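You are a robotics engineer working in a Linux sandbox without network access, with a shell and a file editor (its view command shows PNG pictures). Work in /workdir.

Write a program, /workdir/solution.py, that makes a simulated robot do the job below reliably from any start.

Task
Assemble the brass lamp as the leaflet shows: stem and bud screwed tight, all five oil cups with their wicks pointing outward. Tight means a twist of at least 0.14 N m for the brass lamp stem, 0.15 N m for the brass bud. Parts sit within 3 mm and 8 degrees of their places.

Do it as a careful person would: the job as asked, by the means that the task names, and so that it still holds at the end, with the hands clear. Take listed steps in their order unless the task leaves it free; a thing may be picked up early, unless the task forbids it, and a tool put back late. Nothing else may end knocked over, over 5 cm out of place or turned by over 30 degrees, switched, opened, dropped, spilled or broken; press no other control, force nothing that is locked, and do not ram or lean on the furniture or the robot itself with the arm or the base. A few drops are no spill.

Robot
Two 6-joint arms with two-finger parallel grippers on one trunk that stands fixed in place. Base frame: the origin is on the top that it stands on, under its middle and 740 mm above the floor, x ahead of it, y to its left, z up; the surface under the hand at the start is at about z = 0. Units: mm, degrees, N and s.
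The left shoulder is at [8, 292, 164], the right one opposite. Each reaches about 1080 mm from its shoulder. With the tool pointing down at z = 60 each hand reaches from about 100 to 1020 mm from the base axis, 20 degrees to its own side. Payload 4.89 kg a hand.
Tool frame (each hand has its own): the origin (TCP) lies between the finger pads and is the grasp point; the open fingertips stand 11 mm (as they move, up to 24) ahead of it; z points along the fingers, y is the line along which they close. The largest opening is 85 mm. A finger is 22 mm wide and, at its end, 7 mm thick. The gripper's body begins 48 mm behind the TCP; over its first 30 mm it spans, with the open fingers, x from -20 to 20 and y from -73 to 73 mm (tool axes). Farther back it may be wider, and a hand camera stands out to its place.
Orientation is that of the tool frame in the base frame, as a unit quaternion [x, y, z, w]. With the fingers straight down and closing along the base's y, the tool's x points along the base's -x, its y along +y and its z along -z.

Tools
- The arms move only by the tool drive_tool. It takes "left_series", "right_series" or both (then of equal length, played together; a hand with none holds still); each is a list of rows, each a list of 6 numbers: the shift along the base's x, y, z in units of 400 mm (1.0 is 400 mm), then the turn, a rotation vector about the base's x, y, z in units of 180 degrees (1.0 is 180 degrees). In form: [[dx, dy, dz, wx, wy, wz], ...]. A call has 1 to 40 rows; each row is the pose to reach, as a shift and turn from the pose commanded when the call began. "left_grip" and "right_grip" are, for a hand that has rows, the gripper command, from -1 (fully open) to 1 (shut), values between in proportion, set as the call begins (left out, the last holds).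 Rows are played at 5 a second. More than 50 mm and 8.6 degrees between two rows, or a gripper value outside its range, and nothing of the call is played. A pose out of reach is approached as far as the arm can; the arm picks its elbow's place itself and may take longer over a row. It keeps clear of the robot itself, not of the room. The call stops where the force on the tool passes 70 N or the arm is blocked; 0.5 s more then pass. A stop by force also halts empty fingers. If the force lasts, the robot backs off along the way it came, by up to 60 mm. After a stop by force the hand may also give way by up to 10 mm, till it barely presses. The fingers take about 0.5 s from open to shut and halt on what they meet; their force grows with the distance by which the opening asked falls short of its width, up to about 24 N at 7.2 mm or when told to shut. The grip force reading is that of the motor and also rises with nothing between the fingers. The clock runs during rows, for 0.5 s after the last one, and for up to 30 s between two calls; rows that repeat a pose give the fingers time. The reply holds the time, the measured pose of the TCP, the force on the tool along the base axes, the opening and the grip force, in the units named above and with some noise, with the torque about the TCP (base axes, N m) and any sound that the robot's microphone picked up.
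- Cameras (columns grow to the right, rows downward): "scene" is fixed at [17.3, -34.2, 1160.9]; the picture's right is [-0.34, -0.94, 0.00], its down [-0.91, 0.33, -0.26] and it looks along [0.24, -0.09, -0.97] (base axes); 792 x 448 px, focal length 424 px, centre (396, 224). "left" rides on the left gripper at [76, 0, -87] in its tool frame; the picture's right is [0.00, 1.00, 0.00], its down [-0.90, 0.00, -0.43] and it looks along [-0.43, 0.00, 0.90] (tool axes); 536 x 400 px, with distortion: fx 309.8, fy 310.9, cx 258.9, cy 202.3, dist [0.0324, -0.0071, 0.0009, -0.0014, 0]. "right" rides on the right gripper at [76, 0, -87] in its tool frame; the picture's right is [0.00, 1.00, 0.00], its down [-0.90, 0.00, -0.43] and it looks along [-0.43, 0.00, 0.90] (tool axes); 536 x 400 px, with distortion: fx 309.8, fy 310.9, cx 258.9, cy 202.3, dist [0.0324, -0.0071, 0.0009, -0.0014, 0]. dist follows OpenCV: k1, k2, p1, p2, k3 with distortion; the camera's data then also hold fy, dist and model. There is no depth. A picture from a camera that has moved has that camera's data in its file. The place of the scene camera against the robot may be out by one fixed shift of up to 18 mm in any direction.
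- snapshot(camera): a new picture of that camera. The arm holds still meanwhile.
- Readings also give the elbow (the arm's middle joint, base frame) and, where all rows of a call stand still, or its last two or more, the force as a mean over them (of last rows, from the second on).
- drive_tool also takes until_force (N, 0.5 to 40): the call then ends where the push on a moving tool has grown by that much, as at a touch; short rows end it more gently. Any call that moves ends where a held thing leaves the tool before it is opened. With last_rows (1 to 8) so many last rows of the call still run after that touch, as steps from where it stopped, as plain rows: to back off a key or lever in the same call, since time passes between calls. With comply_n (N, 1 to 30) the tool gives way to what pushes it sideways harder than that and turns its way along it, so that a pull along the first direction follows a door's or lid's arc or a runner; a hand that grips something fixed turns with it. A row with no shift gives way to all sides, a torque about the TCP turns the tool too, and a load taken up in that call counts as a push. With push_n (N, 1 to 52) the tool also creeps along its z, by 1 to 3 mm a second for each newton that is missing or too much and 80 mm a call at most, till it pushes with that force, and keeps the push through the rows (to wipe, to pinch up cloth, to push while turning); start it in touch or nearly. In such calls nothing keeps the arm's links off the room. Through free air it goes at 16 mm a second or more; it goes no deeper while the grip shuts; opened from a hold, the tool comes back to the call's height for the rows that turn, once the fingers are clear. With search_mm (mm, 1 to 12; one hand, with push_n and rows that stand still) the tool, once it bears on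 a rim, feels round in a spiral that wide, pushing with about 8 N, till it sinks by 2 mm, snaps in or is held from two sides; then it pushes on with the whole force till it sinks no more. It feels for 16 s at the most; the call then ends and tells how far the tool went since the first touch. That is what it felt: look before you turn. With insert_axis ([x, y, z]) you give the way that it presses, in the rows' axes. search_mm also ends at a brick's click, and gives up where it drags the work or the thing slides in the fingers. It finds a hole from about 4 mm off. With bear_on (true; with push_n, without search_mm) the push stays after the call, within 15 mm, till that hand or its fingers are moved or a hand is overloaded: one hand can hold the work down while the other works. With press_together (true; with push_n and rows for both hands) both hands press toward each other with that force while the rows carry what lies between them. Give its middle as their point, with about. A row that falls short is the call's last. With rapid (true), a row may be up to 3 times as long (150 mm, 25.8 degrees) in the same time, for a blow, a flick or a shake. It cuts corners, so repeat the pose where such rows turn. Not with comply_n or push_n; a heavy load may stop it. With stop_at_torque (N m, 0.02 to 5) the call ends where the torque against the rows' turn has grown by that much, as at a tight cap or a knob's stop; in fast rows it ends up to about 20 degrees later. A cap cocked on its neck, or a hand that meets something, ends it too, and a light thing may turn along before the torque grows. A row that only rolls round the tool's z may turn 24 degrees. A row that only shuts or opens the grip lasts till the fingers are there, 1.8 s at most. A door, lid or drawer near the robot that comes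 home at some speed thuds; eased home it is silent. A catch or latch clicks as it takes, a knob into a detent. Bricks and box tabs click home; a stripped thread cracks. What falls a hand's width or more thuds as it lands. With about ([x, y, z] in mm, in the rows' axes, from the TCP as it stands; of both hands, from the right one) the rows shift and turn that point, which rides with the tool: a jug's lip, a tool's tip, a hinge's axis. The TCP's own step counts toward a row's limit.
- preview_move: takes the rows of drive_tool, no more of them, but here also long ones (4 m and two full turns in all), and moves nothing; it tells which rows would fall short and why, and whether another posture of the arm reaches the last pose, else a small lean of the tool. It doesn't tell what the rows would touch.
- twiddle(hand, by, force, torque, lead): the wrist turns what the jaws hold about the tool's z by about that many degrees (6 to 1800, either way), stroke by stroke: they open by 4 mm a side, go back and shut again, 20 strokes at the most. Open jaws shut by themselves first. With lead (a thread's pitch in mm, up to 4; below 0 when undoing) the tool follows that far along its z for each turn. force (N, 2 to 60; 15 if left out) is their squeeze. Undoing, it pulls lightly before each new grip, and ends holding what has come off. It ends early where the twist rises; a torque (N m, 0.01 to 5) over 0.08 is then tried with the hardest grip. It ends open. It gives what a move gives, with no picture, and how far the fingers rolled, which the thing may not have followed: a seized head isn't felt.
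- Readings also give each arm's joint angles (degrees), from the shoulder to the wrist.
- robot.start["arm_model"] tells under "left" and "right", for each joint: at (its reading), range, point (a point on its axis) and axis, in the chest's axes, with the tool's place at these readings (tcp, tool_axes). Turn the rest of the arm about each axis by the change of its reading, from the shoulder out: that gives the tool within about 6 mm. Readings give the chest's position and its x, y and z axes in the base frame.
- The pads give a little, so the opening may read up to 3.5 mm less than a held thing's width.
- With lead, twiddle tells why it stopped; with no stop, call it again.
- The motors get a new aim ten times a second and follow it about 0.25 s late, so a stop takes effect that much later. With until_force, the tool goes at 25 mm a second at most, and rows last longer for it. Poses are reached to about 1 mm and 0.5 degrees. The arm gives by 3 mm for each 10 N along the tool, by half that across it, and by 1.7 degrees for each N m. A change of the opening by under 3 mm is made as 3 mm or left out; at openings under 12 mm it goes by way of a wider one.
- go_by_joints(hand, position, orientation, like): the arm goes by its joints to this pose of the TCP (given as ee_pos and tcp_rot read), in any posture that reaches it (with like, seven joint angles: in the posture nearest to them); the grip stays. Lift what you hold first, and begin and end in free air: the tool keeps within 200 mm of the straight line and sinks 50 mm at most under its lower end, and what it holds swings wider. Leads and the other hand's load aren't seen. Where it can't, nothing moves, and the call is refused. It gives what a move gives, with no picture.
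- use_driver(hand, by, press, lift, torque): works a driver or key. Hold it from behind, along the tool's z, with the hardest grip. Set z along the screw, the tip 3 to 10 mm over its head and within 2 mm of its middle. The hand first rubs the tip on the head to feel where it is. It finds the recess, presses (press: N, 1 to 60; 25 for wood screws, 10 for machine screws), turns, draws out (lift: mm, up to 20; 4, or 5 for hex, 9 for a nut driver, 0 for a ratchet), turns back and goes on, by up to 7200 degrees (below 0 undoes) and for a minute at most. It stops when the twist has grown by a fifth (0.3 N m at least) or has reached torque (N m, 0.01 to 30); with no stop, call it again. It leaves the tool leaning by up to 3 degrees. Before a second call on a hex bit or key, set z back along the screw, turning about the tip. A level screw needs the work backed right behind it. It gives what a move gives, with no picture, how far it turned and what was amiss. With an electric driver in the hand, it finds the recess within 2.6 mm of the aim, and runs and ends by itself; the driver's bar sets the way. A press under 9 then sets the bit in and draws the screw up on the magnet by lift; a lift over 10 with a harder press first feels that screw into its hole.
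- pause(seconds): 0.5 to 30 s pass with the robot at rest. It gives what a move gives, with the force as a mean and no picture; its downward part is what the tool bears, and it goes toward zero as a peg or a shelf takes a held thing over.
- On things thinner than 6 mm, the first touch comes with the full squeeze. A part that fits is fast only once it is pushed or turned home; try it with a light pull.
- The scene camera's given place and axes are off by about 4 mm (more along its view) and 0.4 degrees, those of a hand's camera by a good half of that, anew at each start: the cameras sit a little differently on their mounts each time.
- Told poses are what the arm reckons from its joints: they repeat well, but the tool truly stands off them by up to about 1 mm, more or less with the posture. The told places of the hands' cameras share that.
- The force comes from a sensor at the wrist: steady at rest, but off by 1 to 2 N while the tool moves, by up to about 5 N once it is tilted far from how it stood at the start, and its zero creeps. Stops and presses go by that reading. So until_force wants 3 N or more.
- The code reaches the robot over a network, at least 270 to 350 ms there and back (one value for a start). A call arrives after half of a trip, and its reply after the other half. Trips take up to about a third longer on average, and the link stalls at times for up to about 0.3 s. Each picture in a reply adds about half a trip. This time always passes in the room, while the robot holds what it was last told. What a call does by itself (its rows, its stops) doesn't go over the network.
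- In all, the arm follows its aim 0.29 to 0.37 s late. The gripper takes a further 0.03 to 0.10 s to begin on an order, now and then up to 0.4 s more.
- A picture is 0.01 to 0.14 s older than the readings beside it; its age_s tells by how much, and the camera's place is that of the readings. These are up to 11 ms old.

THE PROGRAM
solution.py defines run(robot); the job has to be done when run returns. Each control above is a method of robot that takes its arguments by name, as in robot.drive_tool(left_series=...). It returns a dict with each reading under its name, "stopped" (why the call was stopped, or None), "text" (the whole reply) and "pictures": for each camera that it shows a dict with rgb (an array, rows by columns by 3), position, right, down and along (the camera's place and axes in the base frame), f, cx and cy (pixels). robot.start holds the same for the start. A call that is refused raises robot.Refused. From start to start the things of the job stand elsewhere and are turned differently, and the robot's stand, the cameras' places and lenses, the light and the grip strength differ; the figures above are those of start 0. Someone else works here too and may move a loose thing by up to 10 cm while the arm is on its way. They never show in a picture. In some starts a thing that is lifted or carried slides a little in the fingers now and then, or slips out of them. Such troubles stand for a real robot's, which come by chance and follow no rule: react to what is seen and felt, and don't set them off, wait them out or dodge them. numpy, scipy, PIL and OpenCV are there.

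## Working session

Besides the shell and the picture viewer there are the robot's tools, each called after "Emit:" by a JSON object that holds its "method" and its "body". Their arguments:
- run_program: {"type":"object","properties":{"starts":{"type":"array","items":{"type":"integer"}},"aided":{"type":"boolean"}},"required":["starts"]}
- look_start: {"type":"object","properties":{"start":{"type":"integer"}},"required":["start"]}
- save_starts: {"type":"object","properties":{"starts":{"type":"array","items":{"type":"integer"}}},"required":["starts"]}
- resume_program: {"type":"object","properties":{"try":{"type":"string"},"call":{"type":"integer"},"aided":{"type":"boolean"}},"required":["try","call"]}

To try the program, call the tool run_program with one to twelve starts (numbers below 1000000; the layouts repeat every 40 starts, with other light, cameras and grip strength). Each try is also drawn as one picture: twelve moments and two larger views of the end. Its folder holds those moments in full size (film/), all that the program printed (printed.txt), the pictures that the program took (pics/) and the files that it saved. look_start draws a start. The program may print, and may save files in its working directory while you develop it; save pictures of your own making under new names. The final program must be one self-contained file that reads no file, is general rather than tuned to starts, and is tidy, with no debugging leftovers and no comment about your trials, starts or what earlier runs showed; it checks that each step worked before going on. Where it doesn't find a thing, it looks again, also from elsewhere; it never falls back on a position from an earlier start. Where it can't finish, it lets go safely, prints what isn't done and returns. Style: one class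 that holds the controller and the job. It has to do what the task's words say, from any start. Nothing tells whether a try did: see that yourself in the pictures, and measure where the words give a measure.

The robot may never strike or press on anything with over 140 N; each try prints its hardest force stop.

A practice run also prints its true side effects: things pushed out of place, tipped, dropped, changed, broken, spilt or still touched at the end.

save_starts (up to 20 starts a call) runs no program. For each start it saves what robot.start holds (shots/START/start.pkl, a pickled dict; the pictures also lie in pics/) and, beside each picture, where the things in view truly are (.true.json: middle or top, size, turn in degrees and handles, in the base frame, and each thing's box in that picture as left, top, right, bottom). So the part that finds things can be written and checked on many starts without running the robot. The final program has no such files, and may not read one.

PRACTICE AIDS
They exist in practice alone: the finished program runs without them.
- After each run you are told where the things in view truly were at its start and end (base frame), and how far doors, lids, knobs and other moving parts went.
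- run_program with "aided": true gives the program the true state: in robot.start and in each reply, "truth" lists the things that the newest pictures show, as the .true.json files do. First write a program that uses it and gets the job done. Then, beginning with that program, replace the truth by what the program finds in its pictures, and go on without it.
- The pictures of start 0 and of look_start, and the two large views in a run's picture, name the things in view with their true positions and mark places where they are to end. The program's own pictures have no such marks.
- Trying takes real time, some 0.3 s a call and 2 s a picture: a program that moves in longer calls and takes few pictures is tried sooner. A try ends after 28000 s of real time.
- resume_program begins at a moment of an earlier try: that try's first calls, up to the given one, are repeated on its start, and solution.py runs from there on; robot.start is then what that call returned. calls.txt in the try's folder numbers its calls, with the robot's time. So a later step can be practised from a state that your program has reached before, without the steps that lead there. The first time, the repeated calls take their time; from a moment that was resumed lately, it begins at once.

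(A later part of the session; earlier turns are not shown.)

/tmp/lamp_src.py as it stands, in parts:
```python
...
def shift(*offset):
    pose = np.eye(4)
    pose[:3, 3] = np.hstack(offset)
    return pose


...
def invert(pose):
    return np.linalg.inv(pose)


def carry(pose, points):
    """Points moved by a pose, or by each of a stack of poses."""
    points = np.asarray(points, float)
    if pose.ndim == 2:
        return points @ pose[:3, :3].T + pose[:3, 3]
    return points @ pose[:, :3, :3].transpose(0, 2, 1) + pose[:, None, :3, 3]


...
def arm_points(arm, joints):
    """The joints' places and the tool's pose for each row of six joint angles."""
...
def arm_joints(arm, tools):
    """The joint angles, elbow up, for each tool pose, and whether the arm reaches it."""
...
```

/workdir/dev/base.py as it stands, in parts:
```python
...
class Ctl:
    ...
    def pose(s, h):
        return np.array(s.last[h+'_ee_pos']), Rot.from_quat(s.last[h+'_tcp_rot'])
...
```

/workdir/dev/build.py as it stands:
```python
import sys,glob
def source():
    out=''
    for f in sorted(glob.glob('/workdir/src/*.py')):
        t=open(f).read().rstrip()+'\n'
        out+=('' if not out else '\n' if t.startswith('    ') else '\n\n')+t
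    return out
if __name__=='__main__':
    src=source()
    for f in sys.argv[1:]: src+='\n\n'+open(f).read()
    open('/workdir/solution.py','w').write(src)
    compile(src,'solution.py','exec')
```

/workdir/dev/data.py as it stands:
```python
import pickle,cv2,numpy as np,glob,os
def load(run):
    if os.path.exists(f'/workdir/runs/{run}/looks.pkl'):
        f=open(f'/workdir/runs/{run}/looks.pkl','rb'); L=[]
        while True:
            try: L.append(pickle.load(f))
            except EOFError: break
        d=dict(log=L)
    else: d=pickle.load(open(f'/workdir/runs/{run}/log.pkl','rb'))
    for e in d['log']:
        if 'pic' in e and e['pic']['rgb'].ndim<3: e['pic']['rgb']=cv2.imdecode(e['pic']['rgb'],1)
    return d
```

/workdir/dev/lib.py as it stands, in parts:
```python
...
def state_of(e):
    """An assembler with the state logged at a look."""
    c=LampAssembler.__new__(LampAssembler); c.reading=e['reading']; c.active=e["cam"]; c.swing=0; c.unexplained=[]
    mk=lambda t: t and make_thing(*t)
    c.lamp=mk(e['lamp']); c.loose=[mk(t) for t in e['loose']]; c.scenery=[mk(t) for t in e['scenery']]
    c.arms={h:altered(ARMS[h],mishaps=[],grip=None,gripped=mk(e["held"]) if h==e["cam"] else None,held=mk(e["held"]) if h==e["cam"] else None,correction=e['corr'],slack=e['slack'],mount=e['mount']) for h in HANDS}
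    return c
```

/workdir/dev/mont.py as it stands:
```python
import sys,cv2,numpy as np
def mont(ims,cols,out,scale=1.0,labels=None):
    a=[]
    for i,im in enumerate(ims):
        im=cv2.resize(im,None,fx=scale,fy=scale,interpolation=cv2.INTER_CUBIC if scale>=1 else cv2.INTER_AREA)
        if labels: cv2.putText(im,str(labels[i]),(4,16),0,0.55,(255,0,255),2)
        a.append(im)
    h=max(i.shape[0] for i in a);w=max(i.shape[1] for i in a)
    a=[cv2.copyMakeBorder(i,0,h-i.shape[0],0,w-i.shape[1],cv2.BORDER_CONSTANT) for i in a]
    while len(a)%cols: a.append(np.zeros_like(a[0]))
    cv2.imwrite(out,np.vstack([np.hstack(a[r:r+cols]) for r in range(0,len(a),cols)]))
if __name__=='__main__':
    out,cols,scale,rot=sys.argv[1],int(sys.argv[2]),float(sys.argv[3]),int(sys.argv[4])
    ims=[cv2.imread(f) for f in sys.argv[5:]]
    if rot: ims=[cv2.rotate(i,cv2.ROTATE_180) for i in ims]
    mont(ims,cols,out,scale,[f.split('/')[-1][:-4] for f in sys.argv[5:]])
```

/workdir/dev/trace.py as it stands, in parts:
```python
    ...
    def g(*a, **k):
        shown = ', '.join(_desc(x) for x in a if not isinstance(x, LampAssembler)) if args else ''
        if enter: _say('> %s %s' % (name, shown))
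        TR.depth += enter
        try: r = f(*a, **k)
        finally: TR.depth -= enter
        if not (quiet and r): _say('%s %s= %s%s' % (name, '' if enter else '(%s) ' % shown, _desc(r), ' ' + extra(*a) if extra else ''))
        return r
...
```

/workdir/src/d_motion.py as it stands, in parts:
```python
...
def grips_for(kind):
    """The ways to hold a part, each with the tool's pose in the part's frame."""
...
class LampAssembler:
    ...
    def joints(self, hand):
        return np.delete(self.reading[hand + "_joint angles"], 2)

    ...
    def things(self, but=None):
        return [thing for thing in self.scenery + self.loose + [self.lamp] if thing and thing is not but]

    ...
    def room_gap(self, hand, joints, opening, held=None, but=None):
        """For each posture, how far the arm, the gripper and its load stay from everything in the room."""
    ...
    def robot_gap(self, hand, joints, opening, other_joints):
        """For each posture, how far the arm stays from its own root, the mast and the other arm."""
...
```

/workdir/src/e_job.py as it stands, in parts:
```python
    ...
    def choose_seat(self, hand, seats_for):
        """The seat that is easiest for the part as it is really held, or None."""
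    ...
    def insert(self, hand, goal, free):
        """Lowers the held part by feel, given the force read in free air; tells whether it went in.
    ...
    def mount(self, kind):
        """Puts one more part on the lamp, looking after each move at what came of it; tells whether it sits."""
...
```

```bash
cd /workdir && grep -n "travel.*False" runs/036_*/trace.txt | cut -c1-260
```

```text
runs/036_start110/trace.txt:676:1233  116    travel (right, pose[361.6  37.7 243.2] tilt 14, None) = False | [280.0, -90.8, 87.2] F [-0.5, 0.9, 0.3] op 0.0 e tool; the commanded pose is now the measured one
runs/036_start113/trace.txt:745:1465  140    travel (left, pose[170.5 -51.2  78.5] tilt 45, None) = False | [170.8, -51.0, 173.5] F [1.8, -2.1, -0.8] op 41.6 
runs/036_start113/trace.txt:748:1472  140    travel (left, pose[170.5 -51.2  78.5] tilt 45, None) = False | [170.7, -50.9, 171.9] F [1.5, -1.6, -0.8] op 41.6 
runs/036_start113/trace.txt:757:1516  149    travel (left, pose[170.2  61.7 104.2] tilt 14, 85.0) = False | [169.3, 8.7, 76.9] F [-1.3, 0.4, -0.6] op 58.0 
runs/036_start113/trace.txt:759:1516  152    travel (left, pose[171.4  77.8 102.4] tilt 2, 85.0) = False | [169.3, 8.7, 76.9] F [-1.3, 0.4, -0.6] op 58.0 
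runs/036_start113/trace.txt:761:1516  162    travel (left, pose[153.7  53.6 102.4] tilt 2, 85.0) = False | [169.3, 8.7, 76.9] F [-1.3, 0.4, -0.6] op 58.0 
runs/036_start113/trace.txt:763:1516  167    travel (left, pose[186.8  61.7 102.4] tilt 2, 85.0) = False | [169.3, 8.7, 76.9] F [-1.3, 0.4, -0.6] op 58.0 
runs/036_start113/trace.txt:765:1516  175    travel (left, pose[170.7  61.  104.2] tilt 14, 85.0) = False | [169.3, 8.7, 76.9] F [-1.3, 0.4, -0.6] op 58.0 
runs/036_start117/trace.txt:119: 210   39    travel (left, pose[321.6  68.2 140.5] tilt 45, None) = False | [338.6, 207.7, 87.2] F [0.9, -0.3, 0.2] op 0.0 e tool; the commanded pose is now the measured one
runs/036_start118/trace.txt:82: 166   33    travel (left, pose[287.1  22.1 142.8] tilt 0, None) = False | [287.2, 22.0, 214.4] F [-0.3, -0.3, -3.3] op 7.3 
runs/036_start118/trace.txt:85: 175   33    travel (left, pose[287.   21.3 142.8] tilt 0, None) = False | [286.9, 21.6, 214.1] F [0.1, -0.1, -3.4] op 7.3 
runs/036_start118/trace.txt:90: 186   33    travel (left, pose[409.4  89.5 122.8] tilt 0, None) = False | [409.6, 89.6, 178.3] F [0.3, -0.2, -4.1] op 7.3 
runs/036_start118/trace.txt:93: 195   33    travel (left, pose[169.4 119.5 122.8] tilt 0, None) = False | [336.8, 87.0, 187.6] F [0.0, 0.0, -3.7] op 7.3 
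runs/036_start118/trace.txt:96: 204   33    travel (left, pose[409.9 119.2 122.8] tilt 0, None) = False | [410.6, 118.5, 178.1] F [-0.3, -0.3, -3.7] op 7.3 
runs/036_start119/trace.txt:81: 165   33    travel (left, pose[306.9 -71.2 143.3] tilt 0, None) = False | [307.1, -70.9, 214.5] F [-0.8, 0.2, -3.5] op 7.1 
runs/036_start119/trace.txt:84: 174   33    travel (left, pose[307.7 -71.1 143.3] tilt 0, None) = False | [307.8, -71.1, 214.4] F [-0.2, 0.2, -3.5] op 7.1 
runs/036_start119/trace.txt:89: 186   33    travel (left, pose[170.7 -30.4 123.3] tilt 0, None) = False | [171.1, -30.5, 178.0] F [-0.5, 0.7, -4.1] op 7.1 
runs/036_start119/trace.txt:92: 195   33    travel (left, pose[170.2 -90.7 123.3] tilt 0, None) = False | [170.3, -90.8, 178.7] F [-0.3, 0.2, -4.3] op 7.1 
runs/036_start119/trace.txt:95: 204   33    travel (left, pose[169.3 -29.6 123.3] tilt 0, None) = False | [169.2, -30.0, 178.5] F [0.2, 0.2, -3.5] op 7.1 
runs/036_start121/trace.txt:83: 172   33    travel (left, pose[292.5 103.4 143. ] tilt 15, None) = False | [293.0, 104.3, 214.7] F [-0.1, -0.3, -4.5] op 7.1 
runs/036_start121/trace.txt:86: 180   33    travel (left, pose[295.3 106.1 143. ] tilt 15, None) = False | [295.2, 105.9, 224.9] F [0.3, -0.4, -4.4] op 7.1 
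runs/036_start121/trace.txt:91: 192   34    travel (left, pose[322.7 -32.7 123. ] tilt 15, None) = False | [321.8, -32.7, 179.7] F [-0.1, -0.3, -4.5] op 7.1 
runs/036_start121/trace.txt:94: 200   34    travel (left, pose[323.9 -30.  123. ] tilt 15, None) = False | [324.2, -30.0, 179.7] F [-0.1, -0.2, -4.7] op 7.1 
runs/036_start121/trace.txt:97: 212   34    travel (left, pose[173.9  -0.  123. ] tilt 15, None) = False | [174.2, -0.4, 178.9] F [-0.4, -0.1, -4.1] op 7.1 
```

```bash
cd /workdir && sed -n 722,775p runs/036_start113/trace.txt | cut -c1-240; cat dev/sabotage.py
```

```text
1416  136    look #121 left pose[162.6  54.8  98.9] tilt 14
1424  136    look #122 left pose[162.5  69.5  96.4] tilt 2
1424  137    recognise () = cup[168.8  57.4   1.3] lean 47.2 yaw -132.3 q 0.46 e 117 <truth [156.0, 50.0, 9.0] tilt 47>
1424  137   examine = cup[168.8  57.4   1.3] lean 47.2 yaw -132.3 <truth [156.0, 50.0, 9.0] tilt 47>
1424  137  find = cup[168.8  57.4   1.3] lean 47.2 yaw -132.3 <truth [156.0, 50.0, 9.0] tilt 47>
1424  137  misfit () = socket 1 aside 145.7 above -128.5 turned 127.9
1424  137  > bring cup[168.8  57.4   1.3] lean 47.2 yaw -132.3 <truth [156.0, 50.0, 9.0] tilt 47>
1424  138   plan () = plan(left sw0 cost 89 pitch -30 w42 op58 lamp_seats)
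1424  139   plan () = plan(left sw0 cost 39 pitch -45 w42 op58 table_seats)
1424  139   > pick cup[168.8  57.4   1.3] lean 47.2 yaw -132.3 <truth [156.0, 50.0, 9.0] tilt 47>, plan(left sw0 cost 39 pitch -45 w42 op58 table_seats)
1424  139    > reach_for cup[168.8  57.4   1.3] lean 47.2 yaw -132.3 <truth [156.0, 50.0, 9.0] tilt 47>, plan(left sw0 cost 39 pitch -45 w42 op58 table_seats), [2 2 2 1 1 1]
1438  139     look #123 left pose[146.8  55.1  90.9] tilt 9
1438  139     fit = cup[168.7  56.9   1.2] lean 47.5 yaw -132.0 q 0.45 e 99 <truth [156.0, 50.0, 9.0] tilt 47>
1445  139    reach_for = True
1446  139    set_jaws (left, 0) = None | [150.9, 48.2, 31.4] F [0.8, -1.0, 1.0] op 41.6 
1451  139   pick = True
1451  140   look #124 left pose[148.1  51.8  80.9] tilt 9
1451  140   > track_held left, view
1451  140    fit = cup[31.  -0.8 15.5] lean 101.8 yaw 179.1 q 0.54 e 86 <truth [152.0, 53.0, 58.0] tilt 47>
1451  140   track_held = True
1451  140   > put_down left
1451  140    choose_seat () = pose[170. -60.   0.] tilt 180
1462  140    play (left, [16]) = False | [169.6, -50.5, 128.5] F [-1.5, -1.5, 2.4] op 41.6 es on the row's line, as far along as the tool got
1465  140    travel (left, pose[170.5 -51.2  78.5] tilt 45, None) = False | [170.8, -51.0, 173.5] F [1.8, -2.1, -0.8] op 41.6 
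1465  140    choose_seat () = pose[170. -60.   0.] tilt 180
1469  140    play (left, [5]) = False | [169.7, -51.1, 127.0] F [-0.3, -1.8, 1.2] op 41.6 es on the row's line, as far along as the tool got
1472  140    travel (left, pose[170.5 -51.2  78.5] tilt 45, None) = False | [170.7, -50.9, 171.9] F [1.5, -1.6, -0.8] op 41.6 
1472  140    choose_seat () = pose[170.  60.   0.] tilt 180
1511  143    play (left, [26]) = False | [169.0, 51.8, 34.6] F [-1.1, 0.4, 1.1] op 41.6 es on the row's line, as far along as the tool got
1513  143    set_jaws (left, 58) = None | [169.0, 51.8, 34.6] F [-1.4, 0.2, 0.3] op 58.0 
1516  143   put_down = None
1516  143  bring = True
1516  143  > find cup
1516  143   > examine cup[169.5  60.6   1.1] lean 0.1 yaw 89.8 <truth [152.0, 53.0, 58.0] tilt 47>
1516  149    route (left, pose[170.2  61.7 104.2] tilt 14, 85.0) = None
1516  149    travel (left, pose[170.2  61.7 104.2] tilt 14, 85.0) = False | [169.3, 8.7, 76.9] F [-1.3, 0.4, -0.6] op 58.0 
1516  152    route (left, pose[171.4  77.8 102.4] tilt 2, 85.0) = None
1516  152    travel (left, pose[171.4  77.8 102.4] tilt 2, 85.0) = False | [169.3, 8.7, 76.9] F [-1.3, 0.4, -0.6] op 58.0 
1516  162    route (left, pose[153.7  53.6 102.4] tilt 2, 85.0) = None
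1516  162    travel (left, pose[153.7  53.6 102.4] tilt 2, 85.0) = False | [169.3, 8.7, 76.9] F [-1.3, 0.4, -0.6] op 58.0 
1516  167    route (left, pose[186.8  61.7 102.4] tilt 2, 85.0) = None
1516  167    travel (left, pose[186.8  61.7 102.4] tilt 2, 85.0) = False | [169.3, 8.7, 76.9] F [-1.3, 0.4, -0.6] op 58.0 
1516  175    route (left, pose[170.7  61.  104.2] tilt 14, 85.0) = None
1516  175    travel (left, pose[170.7  61.  104.2] tilt 14, 85.0) = False | [169.3, 8.7, 76.9] F [-1.3, 0.4, -0.6] op 58.0 
1566  180    look #125 right pose[170.4  59.6 159.7] tilt 2
1566  180   examine = None
1566  180   > look_about [169.5  60.6  18. ]
1569  180    look #126 right pose[223.1 -32.7 218.9] tilt 22
1573  180    look #127 right pose[277.4  61.2 218.5] tilt 22
1586  180    look #128 left pose[117.1 157.8 219.8] tilt 22
1586  181    track () = lamp7[323.5 -18.6  -0.1] lean 0.1 yaw 27.7 q 0.38 e 464 <err [-0.5  0.4 -0.1]>
1586  181    > take_stock [3]
1586  183     recognise () = cup[169.7  60.6   0.2] lean 0.0 yaw 90.3 q 0.41 e 113 <err [0.7 0.1 0.2] 0>
1586  183    take_stock = None
_travel = LampAssembler.travel
def _travel2(c, hand, goal, opening=None):
    if TR.drop is None:
        TR.rng = np.random.default_rng(int(abs(c.lamp.pose[0, 3] * 10))) if c.lamp else None
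        TR.drop = ['stem', 'bracket', 'bud', 'cup', 'cup'] if c.lamp else None
    held = c.arms[hand].held
    if held and held.kind in TR.drop and (held.kind != 'cup' or len(c.lamp.kind) >= 6):
        TR.drop.remove(held.kind)
        poses = c.route(hand, goal, c.opening(hand))
        if poses:
            c.follow(hand, poses[:int(TR.rng.uniform(0.1, 0.9) * len(poses))])
            _say('SABOTAGE drop %s = False at %s' % (held.kind, (c.tool(hand) @ held.pose)[:3, 3]))
            c.set_jaws(hand, c.opening(hand) + 8); c.set_jaws(hand, 0)
            return False
    return _travel(c, hand, goal, opening)
LampAssembler.travel = _travel2
```

```bash
cd /workdir && sed -n 66,112p runs/036_start118/trace.txt | cut -c1-240
```

```text
 134   33     look #16 left pose[236.9 252.3 186.4] tilt 0
 134   33     fit = stem[235.9 251.9  19.9] lean 0.3 yaw 4.9 q 0.43 e 143 <err [ 0.9 -0.1 -0.1]>
 141   33    reach_for = True
 143   33    set_jaws (left, 0) = None | [236.1, 252.5, 98.2] F [-1.0, -1.2, 1.4] op 29.1 
 148   33   pick = True
 148   33   look #17 left pose[236.2 252.9 160.7] tilt 0
 148   33   > track_held left, view
 148   33    fit = stem[44.7  0.1 63.6] lean 144.4 yaw 128.7 q 0.48 e 137
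 148   33   track_held = True
 148   33   > put_on_lamp left
 148   33    choose_seat () = pose[287.7  21.6  36. ] tilt 180
 150   33    SABOTAGE drop stem = False at [273.1 181.4  54.3]
 152   33    set_jaws (left, 36.9) = None | [273.5, 182.4, 132.0] F [-0.3, 0.6, 0.5] op 37.7 
 154   33    set_jaws (left, 0) = None | [273.5, 182.3, 132.2] F [-0.3, 0.2, 1.2] op 7.3 
 154   33    choose_seat () = pose[287.7  21.6  36. ] tilt 180
 163   33    play (left, [9]) = False | [287.6, 22.0, 169.3] F [0.4, -0.3, -1.5] op 7.3 es on the row's line, as far along as the tool got
 166   33    travel (left, pose[287.1  22.1 142.8] tilt 0, None) = False | [287.2, 22.0, 214.4] F [-0.3, -0.3, -3.3] op 7.3 
 166   33    choose_seat () = pose[287.7  21.6  36. ] tilt 180
 172   33    play (left, [13]) = False | [287.6, 21.0, 169.2] F [0.0, -0.1, -1.5] op 7.3 es on the row's line, as far along as the tool got
 175   33    travel (left, pose[287.   21.3 142.8] tilt 0, None) = False | [286.9, 21.6, 214.1] F [0.1, -0.1, -3.4] op 7.3 
 175   33   put_on_lamp = False
 175   33   > put_down left
 175   33    choose_seat () = pose[410.  90.   0.] tilt 180
 184   33    play (left, [8]) = False | [409.9, 89.5, 133.3] F [0.5, 0.1, -1.9] op 7.3 es on the row's line, as far along as the tool got
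 186   33    travel (left, pose[409.4  89.5 122.8] tilt 0, None) = False | [409.6, 89.6, 178.3] F [0.3, -0.2, -4.1] op 7.3 
 186   33    choose_seat () = pose[170. 120.   0.] tilt 180
 192   33    play (left, [11]) = False | [336.4, 87.0, 143.2] F [-0.1, 0.3, -3.4] op 7.3 es on the row's line, as far along as the tool got
 195   33    travel (left, pose[169.4 119.5 122.8] tilt 0, None) = False | [336.8, 87.0, 187.6] F [0.0, 0.0, -3.7] op 7.3 
 195   33    choose_seat () = pose[410. 120.   0.] tilt 180
 201   33    play (left, [10]) = False | [410.3, 118.3, 133.1] F [0.0, 0.4, -1.8] op 7.3 es on the row's line, as far along as the tool got
 204   33    travel (left, pose[409.9 119.2 122.8] tilt 0, None) = False | [410.6, 118.5, 178.1] F [-0.3, -0.3, -3.7] op 7.3 
 210   33    play (left, [40]) = False | [410.7, 118.5, 133.3] F [0.2, 0.2, -2.0] op 7.3 es on the row's line, as far along as the tool got
 212   33    set_jaws (left, 48) = None | [410.8, 118.4, 133.3] F [0.3, 0.0, 1.0] op 48.1 
 214   33   put_down = None
 214   33  bring = True
 214   33  > find stem
 214   33   > examine stem[410.6 119.5   2. ] lean 0.2 yaw 90.1 <err [ 174.6 -133.5  -81. ]>
 217   33    look #18 left pose[406.  107.3 167.3] tilt 14
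 223   33    look #19 left pose[404.5 130.8 166.3] tilt 15
 223   35    recognise () = stem[396.4 105.6   0.1] lean 0.1 yaw -0.2 q 0.51 e 192 <err [0.4 0.6 0.1]>
 223   35   examine = stem[396.4 105.6   0.1] lean 0.1 yaw -0.2 <err [0.4 0.6 0.1]>
 223   35  find = stem[396.4 105.6   0.1] lean 0.1 yaw -0.2 <err [0.4 0.6 0.1]>
 223   35  misfit () = socket 0 aside 137.4 above -35.9 turned 0.1
 223   35  > bring stem[396.4 105.6   0.1] lean 0.1 yaw -0.2 <err [0.4 0.6 0.1]>
 223   35   plan () = plan(left sw0 cost 3 pitch 0 w30 op48 lamp_seats)
 223   35   > pick stem[396.4 105.6   0.1] lean 0.1 yaw -0.2 <err [0.4 0.6 0.1]>, plan(left sw0 cost 3 pitch 0 w30 op48 lamp_seats)
 223   35    > reach_for stem[396.4 105.6   0.1] lean 0.1 yaw -0.2 <err [0.4 0.6 0.1]>, plan(left sw0 cost 3 pitch 0 w30 op48 lamp_seats), [2 2 2 1 1 1]
```

```bash
cd /workdir && grep -n -E "14(4|5|6|7)[0-9]\.[0-9]" runs/036_start113/calls.txt | cut -c1-330 | head -20; cat runs/036_start113/printed.txt | tail -5; ls runs/036_start113/film; sed -n 1,60p dev/lib.py
```

```text
408:408 1440.4 s drive_tool
409:409 1444.7 s drive_tool
410:410 1446.5 s drive_tool
411:411 1448.2 s drive_tool
412:412 1451.3 s drive_tool
413:413 1451.6 s snapshot
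414:414 1461.8 s drive_tool
415:415 1464.9 s drive_tool
416:416 1468.6 s drive_tool
417:417 1471.6 s drive_tool
The lamp is assembled.
cpu 210 s, 558 MB, 159 looks
00_0s.png
01_47s.png
02_87s.png
03_165s.png
04_241s.png
05_426s.png
06_602s.png
07_838s.png
08_1197s.png
09_1407s.png
10_1654s.png
11_1881s.png
import os; os.environ['OMP_NUM_THREADS']=os.environ['OPENBLAS_NUM_THREADS']='1'
import sys,glob,time,pickle
sys.path.insert(0,'/workdir/dev')
import build; open('/tmp/lamp_src.py','w').write(build.source()); exec(compile(build.source(),'/tmp/lamp_src.py','exec'))
from data import load
from mont import mont
exec(open('/workdir/dev/truth.py').read().split('class Dev')[0])
np.set_printoptions(precision=2,suppress=True,linewidth=170)
def tool_of(e):
    r=e['reading'];h=e['cam']; p=shift(r[h+'_ee_pos']); p[:3,:3]=Rotation.from_quat(r[h+'_tcp_rot']).as_matrix(); return p
ARMS={h:SimpleNamespace(side=-np.sign(y),base=np.array([60.1,y,163.9])) for h,y in(('left',420),('right',-420))}
def view_of(e,corr=None):
    v=make_view(e['pic'],camera_pose(e['pic'])@(np.eye(4) if corr is None else corr),3 if corr is None else 0.5); v.raw=e['pic']['rgb']
    tool=camera_pose(e['pic'])@invert(e['mount']); v.tool=tool
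    links=list(MAST)
    for h in HANDS:
        l=arm_links(arm_points(ARMS[h],np.delete(e['reading'][h+'_joint angles'],2)))
        links+=l[:6] if h==e['cam'] else l
    hide(v,[carry(tool,b) for b in finger_blocks(e['reading'][e['cam']+'_opening'])]+[np.vstack([a+r*BALL,b+r*BALL]) for a,b,r in links])
    return v
def truths(e,kind): return [from_truth(t) for t in e['truth'] if t['name'].endswith(kind) and 'foot_top_z' in t]
def overlay(v,things,others=(),half=None,out=420,centre=None):
    c,d=project(v,middle_of(things[0]) if centre is None else centre)
    half=half or things[0].shape.size*1.15
    s=out/2/(half*v.lens[0,0]/d)
    M=np.array([[s,0,out/2-s*c[0]],[0,s,out/2-s*c[1]]])
    im=cv2.warpAffine(np.clip(v.rgb[...,::-1],0,255).astype(np.uint8),M,(out,out),flags=cv2.INTER_CUBIC)
    hid=cv2.warpAffine(v.hidden,M,(out,out)); im[hid>0]=im[hid>0]*0.7+np.array([60,0,0])
    for t in things:
        E=visible_edges(v,t); o=E[:,-1]
        p=project(v,carry(t.pose,E[:,:3]))[0]*s+M[:,2]
        for q,k in zip(p,o): cv2.circle(im,tuple(np.round(q*16).astype(int)),16,(255,0,0) if k else (0,0,255),-1,cv2.LINE_AA,4)
    return im
def pose_str(t): return 'xyz %s lean %.1f yaw %.1f q %.2f'%(np.round(t.pose[:3,3],1),lean(t.pose),heading(t.pose[:3,0]),getattr(t,'quality',-1))
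def rectify(v,origin,right,ur,vr,s=12,grid=5,up=Z):
    u=np.arange(ur[0],ur[1],1/s); w=np.arange(vr[1],vr[0],-1/s)
    P=np.asarray(origin,float)+u[None,:,None]*right+w[:,None,None]*up
    px=project(v,P)[0].astype(np.float32)
    im=cv2.remap(np.clip(v.rgb[...,::-1],0,255).astype(np.uint8),px,None,cv2.INTER_CUBIC)
    for a in range(int(np.ceil(ur[0]/grid))*grid,int(ur[1])+1,grid):
        x=int((a-ur[0])*s); cv2.putText(im,str(a),(x-6,12),0,0.4,(200,0,0),1)
        for b in range(int(np.ceil(vr[0]/grid))*grid,int(vr[1])+1,grid):
            y=int((vr[1]-b)*s); cv2.circle(im,(x,y),1,(255,0,0),-1)
    for b in range(int(np.ceil(vr[0]/grid))*grid,int(vr[1])+1,grid): cv2.putText(im,str(b),(0,int((vr[1]-b)*s)+4),0,0.4,(200,0,0),1)
    return im
def state_of(e):
    """An assembler with the state logged at a look."""
    c=LampAssembler.__new__(LampAssembler); c.reading=e['reading']; c.active=e["cam"]; c.swing=0; c.unexplained=[]
    mk=lambda t: t and make_thing(*t)
    c.lamp=mk(e['lamp']); c.loose=[mk(t) for t in e['loose']]; c.scenery=[mk(t) for t in e['scenery']]
    c.arms={h:altered(ARMS[h],mishaps=[],grip=None,gripped=mk(e["held"]) if h==e["cam"] else None,held=mk(e["held"]) if h==e["cam"] else None,correction=e['corr'],slack=e['slack'],mount=e['mount']) for h in HANDS}
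    return c
```

```bash
cd /workdir && cat dev/data.py; cat > /tmp/t113.py <<'EOF'
import sys; sys.path.insert(0,'/workdir/dev')
from lib import *
L=load('036_start113')
e=L[124]; c=state_of(e); hand='left'
print([ (t.kind if isinstance(t.kind,str) else 'lamp', t.pose[:3,3]) for t in c.things()])
print([(t['name'],t['centre']) for t in e['truth']])
arm=c.arms[hand]
arm.grip=[g for g in grips_for('cup') if g.pitch==-45 and g.opening==58][0]
c.swing=0
seat=c.choose_seat(hand,c.table_seats)
goal=shift(0,0,45)@seat@invert(arm.held.pose)
print(goal)
print(c.joints('right'))
for dz in (0,25,50,75,100):
    p=shift(0,0,dz)@goal
    j,ok=arm_joints(arm,p); at=arm_points(arm,j)
    print(dz,j,ok,c.room_gap(hand,j,41.6,arm.held),c.robot_gap(hand,j,41.6,c.joints('right')), 'flange',at.flange,'wrist',at.wrist,'cam',carry(p,arm.mount[:3,3]))
EOF
python3 /tmp/t113.py
```

```text
import pickle,cv2,numpy as np,glob,os
def load(run):
    if os.path.exists(f'/workdir/runs/{run}/looks.pkl'):
        f=open(f'/workdir/runs/{run}/looks.pkl','rb'); L=[]
        while True:
            try: L.append(pickle.load(f))
            except EOFError: break
        d=dict(log=L)
    else: d=pickle.load(open(f'/workdir/runs/{run}/log.pkl','rb'))
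    for e in d['log']:
        if 'pic' in e and e['pic']['rgb'].ndim<3: e['pic']['rgb']=cv2.imdecode(e['pic']['rgb'],1)
    return dTraceback (most recent call last):
  File "/tmp/t113.py", line 4, in <module>
    e=L[124]; c=state_of(e); hand='left'
      ~^^^^^
KeyError: 124
```

```bash
cd /workdir && sed -i "s/L=load('036_start113')/L=load('036_start113')['log']/" /tmp/t113.py && python3 /tmp/t113.py
```

```text
[('board', array([ 330.8 , -315.96,   -0.27])), ('board', array([312.61, 239.07,  -0.34])), ('leaflet', array([517.48, -23.49,   0.01])), ('cup', array([ 485.94, -296.39,   -0.15])), ('lamp', array([325.44, -19.36,  -0.17]))]
[('brass lamp foot', [324.0, -19.0, 24.0]), ('five-armed brass bracket', [323.0, -13.0, 134.0]), ('brass oil cup', [152.0, 53.0, 58.0]), ('brass oil cup', [293.0, -83.0, 145.0]), ('brass oil cup', [493.0, -291.0, 14.0]), ('brass oil cup', [375.0, -70.0, 145.0]), ('brass lamp stem', [324.0, -19.0, 96.0]), ('brass bud', [324.0, -19.0, 169.0]), ('stem board', [311.0, 241.0, 16.0]), ('oil cup board', [330.0, -315.0, 10.0])]
[[  0.     1.    -0.   170.  ]
 [  0.71  -0.    -0.71 -51.44]
 [ -0.71   0.    -0.71  79.56]
 [  0.     0.     0.     1.  ]]
[  0.2  -5.2  52.4  47.3  90.2 100.1]
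0 [[ 45.13  15.59 150.45 201.36  60.07 -35.14]] [ True] [0.] [42.51] flange [[170.   119.68 250.68]] wrist [[112.44 177.5  192.85]] cam [169.    62.12  87.62]
25 [[ 45.13   9.14 149.74 194.2   60.07 -35.14]] [ True] [2.38] [45.09] flange [[170.   119.68 275.68]] wrist [[112.44 177.5  217.85]] cam [169.    62.12 112.62]
50 [[ 45.13   3.16 148.62 187.1   60.07 -35.14]] [ True] [0.] [53.93] flange [[170.   119.68 300.68]] wrist [[112.44 177.5  242.85]] cam [169.    62.12 137.62]
75 [[ 45.13  -2.24 147.14 180.23  60.07 -35.14]] [ True] [6.29] [67.6] flange [[170.   119.68 325.68]] wrist [[112.44 177.5  267.85]] cam [169.    62.12 162.62]
100 [[ 45.13  -7.   145.34 173.67  60.07 -35.14]] [ True] [25.48] [84.62] flange [[170.   119.68 350.68]] wrist [[112.44 177.5  292.85]] cam [169.    62.12 187.62]
```

```bash
cd /workdir && cat /tmp/ed.py && cat dev/build.py && awk 'length>120 {print FILENAME": "FNR": "length}' src/*.py | wc -l; awk 'length>125 {print FILENAME": "FNR": "length": "$0}' src/*.py
```

```text
def sub(p, a, b, n=1):
    s=open(p).read(); assert s.count(a)==n, (p,a,s.count(a)); open(p,'w').write(s.replace(a,b))
def between(p, a, b, new):
    s=open(p).read(); i=s.index(a); j=s.index(b,i); open(p,'w').write(s[:i]+new+s[j:])
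G,S,V,M,J=['/workdir/src/'+f for f in ('a_geometry.py','b_shapes.py','c_vision.py','d_motion.py','e_job.py')]
import sys,glob
def source():
    out=''
    for f in sorted(glob.glob('/workdir/src/*.py')):
        t=open(f).read().rstrip()+'\n'
        out+=('' if not out else '\n' if t.startswith('    ') else '\n\n')+t
    return out
if __name__=='__main__':
    src=source()
    for f in sys.argv[1:]: src+='\n\n'+open(f).read()
    open('/workdir/solution.py','w').write(src)
    compile(src,'solution.py','exec')
31
src/b_shapes.py: 12: 129:     "foot": [(0, 0), (74, 0), (74, 4.4), (73, 6.4), (71, 7.6), (66, 8), (64.5, 10.3), (61, 13), (50, 19.4), (34, 22.5), (32, 27),
src/b_shapes.py: 14: 127:     "stem": [(0, 0), (16, 0), (16, 5), (12, 9.2), (12, 14), (8, 19), (8, 26.3), (13, 30.2), (8, 34.5), (9, 42.5), (14.7, 49.5),
src/b_shapes.py: 20: 126:     "bud": [(0, 0), (12, 0), (12, 3.1), (8.8, 6.3), (8.9, 9.1), (13.2, 15), (13.1, 25.6), (8.4, 34.4), (3.8, 40), (1.2, 45.6),
src/b_shapes.py: 50: 128:     return np.array([np.insert(outline * scale, 2, z, axis=1) for scale, z in ((0, 0), (1, 0), (1, thickness), (0, thickness))])
src/b_shapes.py: 62: 127:     groups = [(rings[1:-1], beside[1:-1], normals[:-1], normals[1:]), (rings[:-1], rings[1:], np.roll(normals, 1, 1), normals)]
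src/b_shapes.py: 109: 126:         return [(lathe(PROFILES["hub"]), BRASS)] + [(carry(turn(Z, 72 * k), rings), BRASS) for k in range(5) for rings in arm]
src/c_vision.py: 98: 128:     """A view that knows how deep the known things lie and leaves their brass edges aside, unless the sought one covers them."""
src/c_vision.py: 300: 129:     lattice = sum(np.float32([on_lattice(grown(image, int(blur * pitch))) for image in edge_maps(view)]) for blur in (0.55, 1.1))
src/c_vision.py: 356: 126:     twists = np.random.default_rng(0).normal(size=(200 * tries, 6)) * doubt * np.linspace(0, 1.3, 200 * tries)[:, None] ** 0.5
src/d_motion.py: 148: 128:         between = [pose for a, b in zip(corners, corners[1:]) if not np.allclose(a, b) for pose in self.line(a, b, LONGEST_ROW)]
src/d_motion.py: 191: 126:         centres = np.concatenate([np.linspace(start, end, count, axis=1) for (start, end, _), count in zip(links[2:], counts)]
src/e_job.py: 242: 128:         costs = self.seat_strain(hand, arm.grip, tools)[self.swing] + length(arm_joints(arm, tools)[0] - self.joints(hand)) / 30
src/e_job.py: 268: 126:         view = screened(self.look(hand), [thing for thing in self.things() if length(middle_of(thing) - middle_of(part)) > 8])
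```

```bash
cd /workdir && cp -r src /tmp/src_036 && awk 'length>120 {print FILENAME": "FNR": "length": "$0}' src/*.py
```

```text
src/a_geometry.py: 88: 124:     pieces = [np.linspace(a, b, max(int(np.ceil(length(b - a) / step)), 1), endpoint=False) for a, b in zip(path, path[1:])]
src/b_shapes.py: 12: 129:     "foot": [(0, 0), (74, 0), (74, 4.4), (73, 6.4), (71, 7.6), (66, 8), (64.5, 10.3), (61, 13), (50, 19.4), (34, 22.5), (32, 27),
src/b_shapes.py: 14: 127:     "stem": [(0, 0), (16, 0), (16, 5), (12, 9.2), (12, 14), (8, 19), (8, 26.3), (13, 30.2), (8, 34.5), (9, 42.5), (14.7, 49.5),
src/b_shapes.py: 15: 122:              (14.7, 73.5), (9.4, 77.8), (14, 81.4), (14, 85), (4.9, 85), (4.9, 109.8), (4, 110.4), (4, 119.2), (3, 120.8),
src/b_shapes.py: 20: 126:     "bud": [(0, 0), (12, 0), (12, 3.1), (8.8, 6.3), (8.9, 9.1), (13.2, 15), (13.1, 25.6), (8.4, 34.4), (3.8, 40), (1.2, 45.6),
src/b_shapes.py: 50: 128:     return np.array([np.insert(outline * scale, 2, z, axis=1) for scale, z in ((0, 0), (1, 0), (1, thickness), (0, thickness))])
src/b_shapes.py: 62: 127:     groups = [(rings[1:-1], beside[1:-1], normals[:-1], normals[1:]), (rings[:-1], rings[1:], np.roll(normals, 1, 1), normals)]
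src/b_shapes.py: 109: 126:         return [(lathe(PROFILES["hub"]), BRASS)] + [(carry(turn(Z, 72 * k), rings), BRASS) for k in range(5) for rings in arm]
src/b_shapes.py: 121: 121:     return make_shape(meshes_of(kind), {"bracket": 0.8, "board": 2.0, "leaflet": 4.0}.get(kind, 0.6), SPINS.get(kind, 0))
src/c_vision.py: 13: 121:     return cv2.dilate(image.astype(np.uint8) if image.dtype == bool else image, np.ones((2 * pixels + 1,) * 2, np.uint8))
src/c_vision.py: 98: 128:     """A view that knows how deep the known things lie and leaves their brass edges aside, unless the sought one covers them."""
src/c_vision.py: 149: 125:     fading = (yellow[:, :-2] - yellow[:, 2:]).mean((2, 3)) * (np.where(edges[:, 12] == WHITE, -1, 1) * edges[:, 13])[:, None]
src/c_vision.py: 257: 121:         colour, yellow = (np.stack([cv2.Sobel(image, cv2.CV_32F, *order, scale=1 / 8) for order in ((1, 0), (0, 1))], -1)
src/c_vision.py: 300: 129:     lattice = sum(np.float32([on_lattice(grown(image, int(blur * pitch))) for image in edge_maps(view)]) for blur in (0.55, 1.1))
src/c_vision.py: 323: 123:         fits.append(fit(make_thing(kind, poses[0]), views, doubt, cell * np.array([1.6, 1.3, 1, 0.8, 0.6, 0.5]), expected))
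src/c_vision.py: 356: 126:     twists = np.random.default_rng(0).normal(size=(200 * tries, 6)) * doubt * np.linspace(0, 1.3, 200 * tries)[:, None] ** 0.5
src/d_motion.py: 32: 121:                 cost=dislike + beside_spout + seen_end_on + (pitch / 15) ** 2 + bites[0] - bite + openings[0] - opening))
src/d_motion.py: 99: 124:                 mount=invert(self.tool(hand)) @ camera_pose(robot.start["pictures"][hand]), correction=np.eye(4), slack=3.0)
src/d_motion.py: 148: 128:         between = [pose for a, b in zip(corners, corners[1:]) if not np.allclose(a, b) for pose in self.line(a, b, LONGEST_ROW)]
src/d_motion.py: 180: 124:         centres = np.stack([np.linspace(start - END_CAP * unit(end - start), end, 9, axis=1) for start, end, _ in links], 1)
src/d_motion.py: 191: 126:         centres = np.concatenate([np.linspace(start, end, count, axis=1) for (start, end, _), count in zip(links[2:], counts)]
src/e_job.py: 83: 122:         """Forgets the loose parts that the views show to be gone, and looks for new ones on the table and on the lamp."""
src/e_job.py: 187: 124:             return [self.lamp.pose @ seat_of("cup", socket) for socket in range(5) if ("cup", socket) not in self.lamp.kind]
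src/e_job.py: 213: 125:             costs = (tilts / 15) ** 2 + np.abs(joints[:, 5]) / 40 + 5 * (hand != self.active) + [grip.cost for grip in grips]
src/e_job.py: 232: 121:                 best = SimpleNamespace(cost=costs.min(), hand=hand, swing=costs.argmin(), grip=grip, seats_for=seats_for)
src/e_job.py: 242: 128:         costs = self.seat_strain(hand, arm.grip, tools)[self.swing] + length(arm_joints(arm, tools)[0] - self.joints(hand)) / 30
src/e_job.py: 268: 126:         view = screened(self.look(hand), [thing for thing in self.things() if length(middle_of(thing) - middle_of(part)) > 8])
src/e_job.py: 356: 121:         """From one picture, the tool pose that puts the held part on the lamp's seat nearest to a given one, or None."""
src/e_job.py: 390: 122:         Where it meets the rim it tries again close by: first the way that the rim pushes it, then round the lowest touch.
src/e_job.py: 506: 123:                 self.lamp = make_thing(self.lamp.kind + ((kind, off.socket),), shift(self.lamp.pose[:3, 3]) @ turn(Z, yaw))
src/e_job.py: 522: 122:         """Looks the finished lamp over; what no longer sits right or may have been turned loose counts as loose again."""
```

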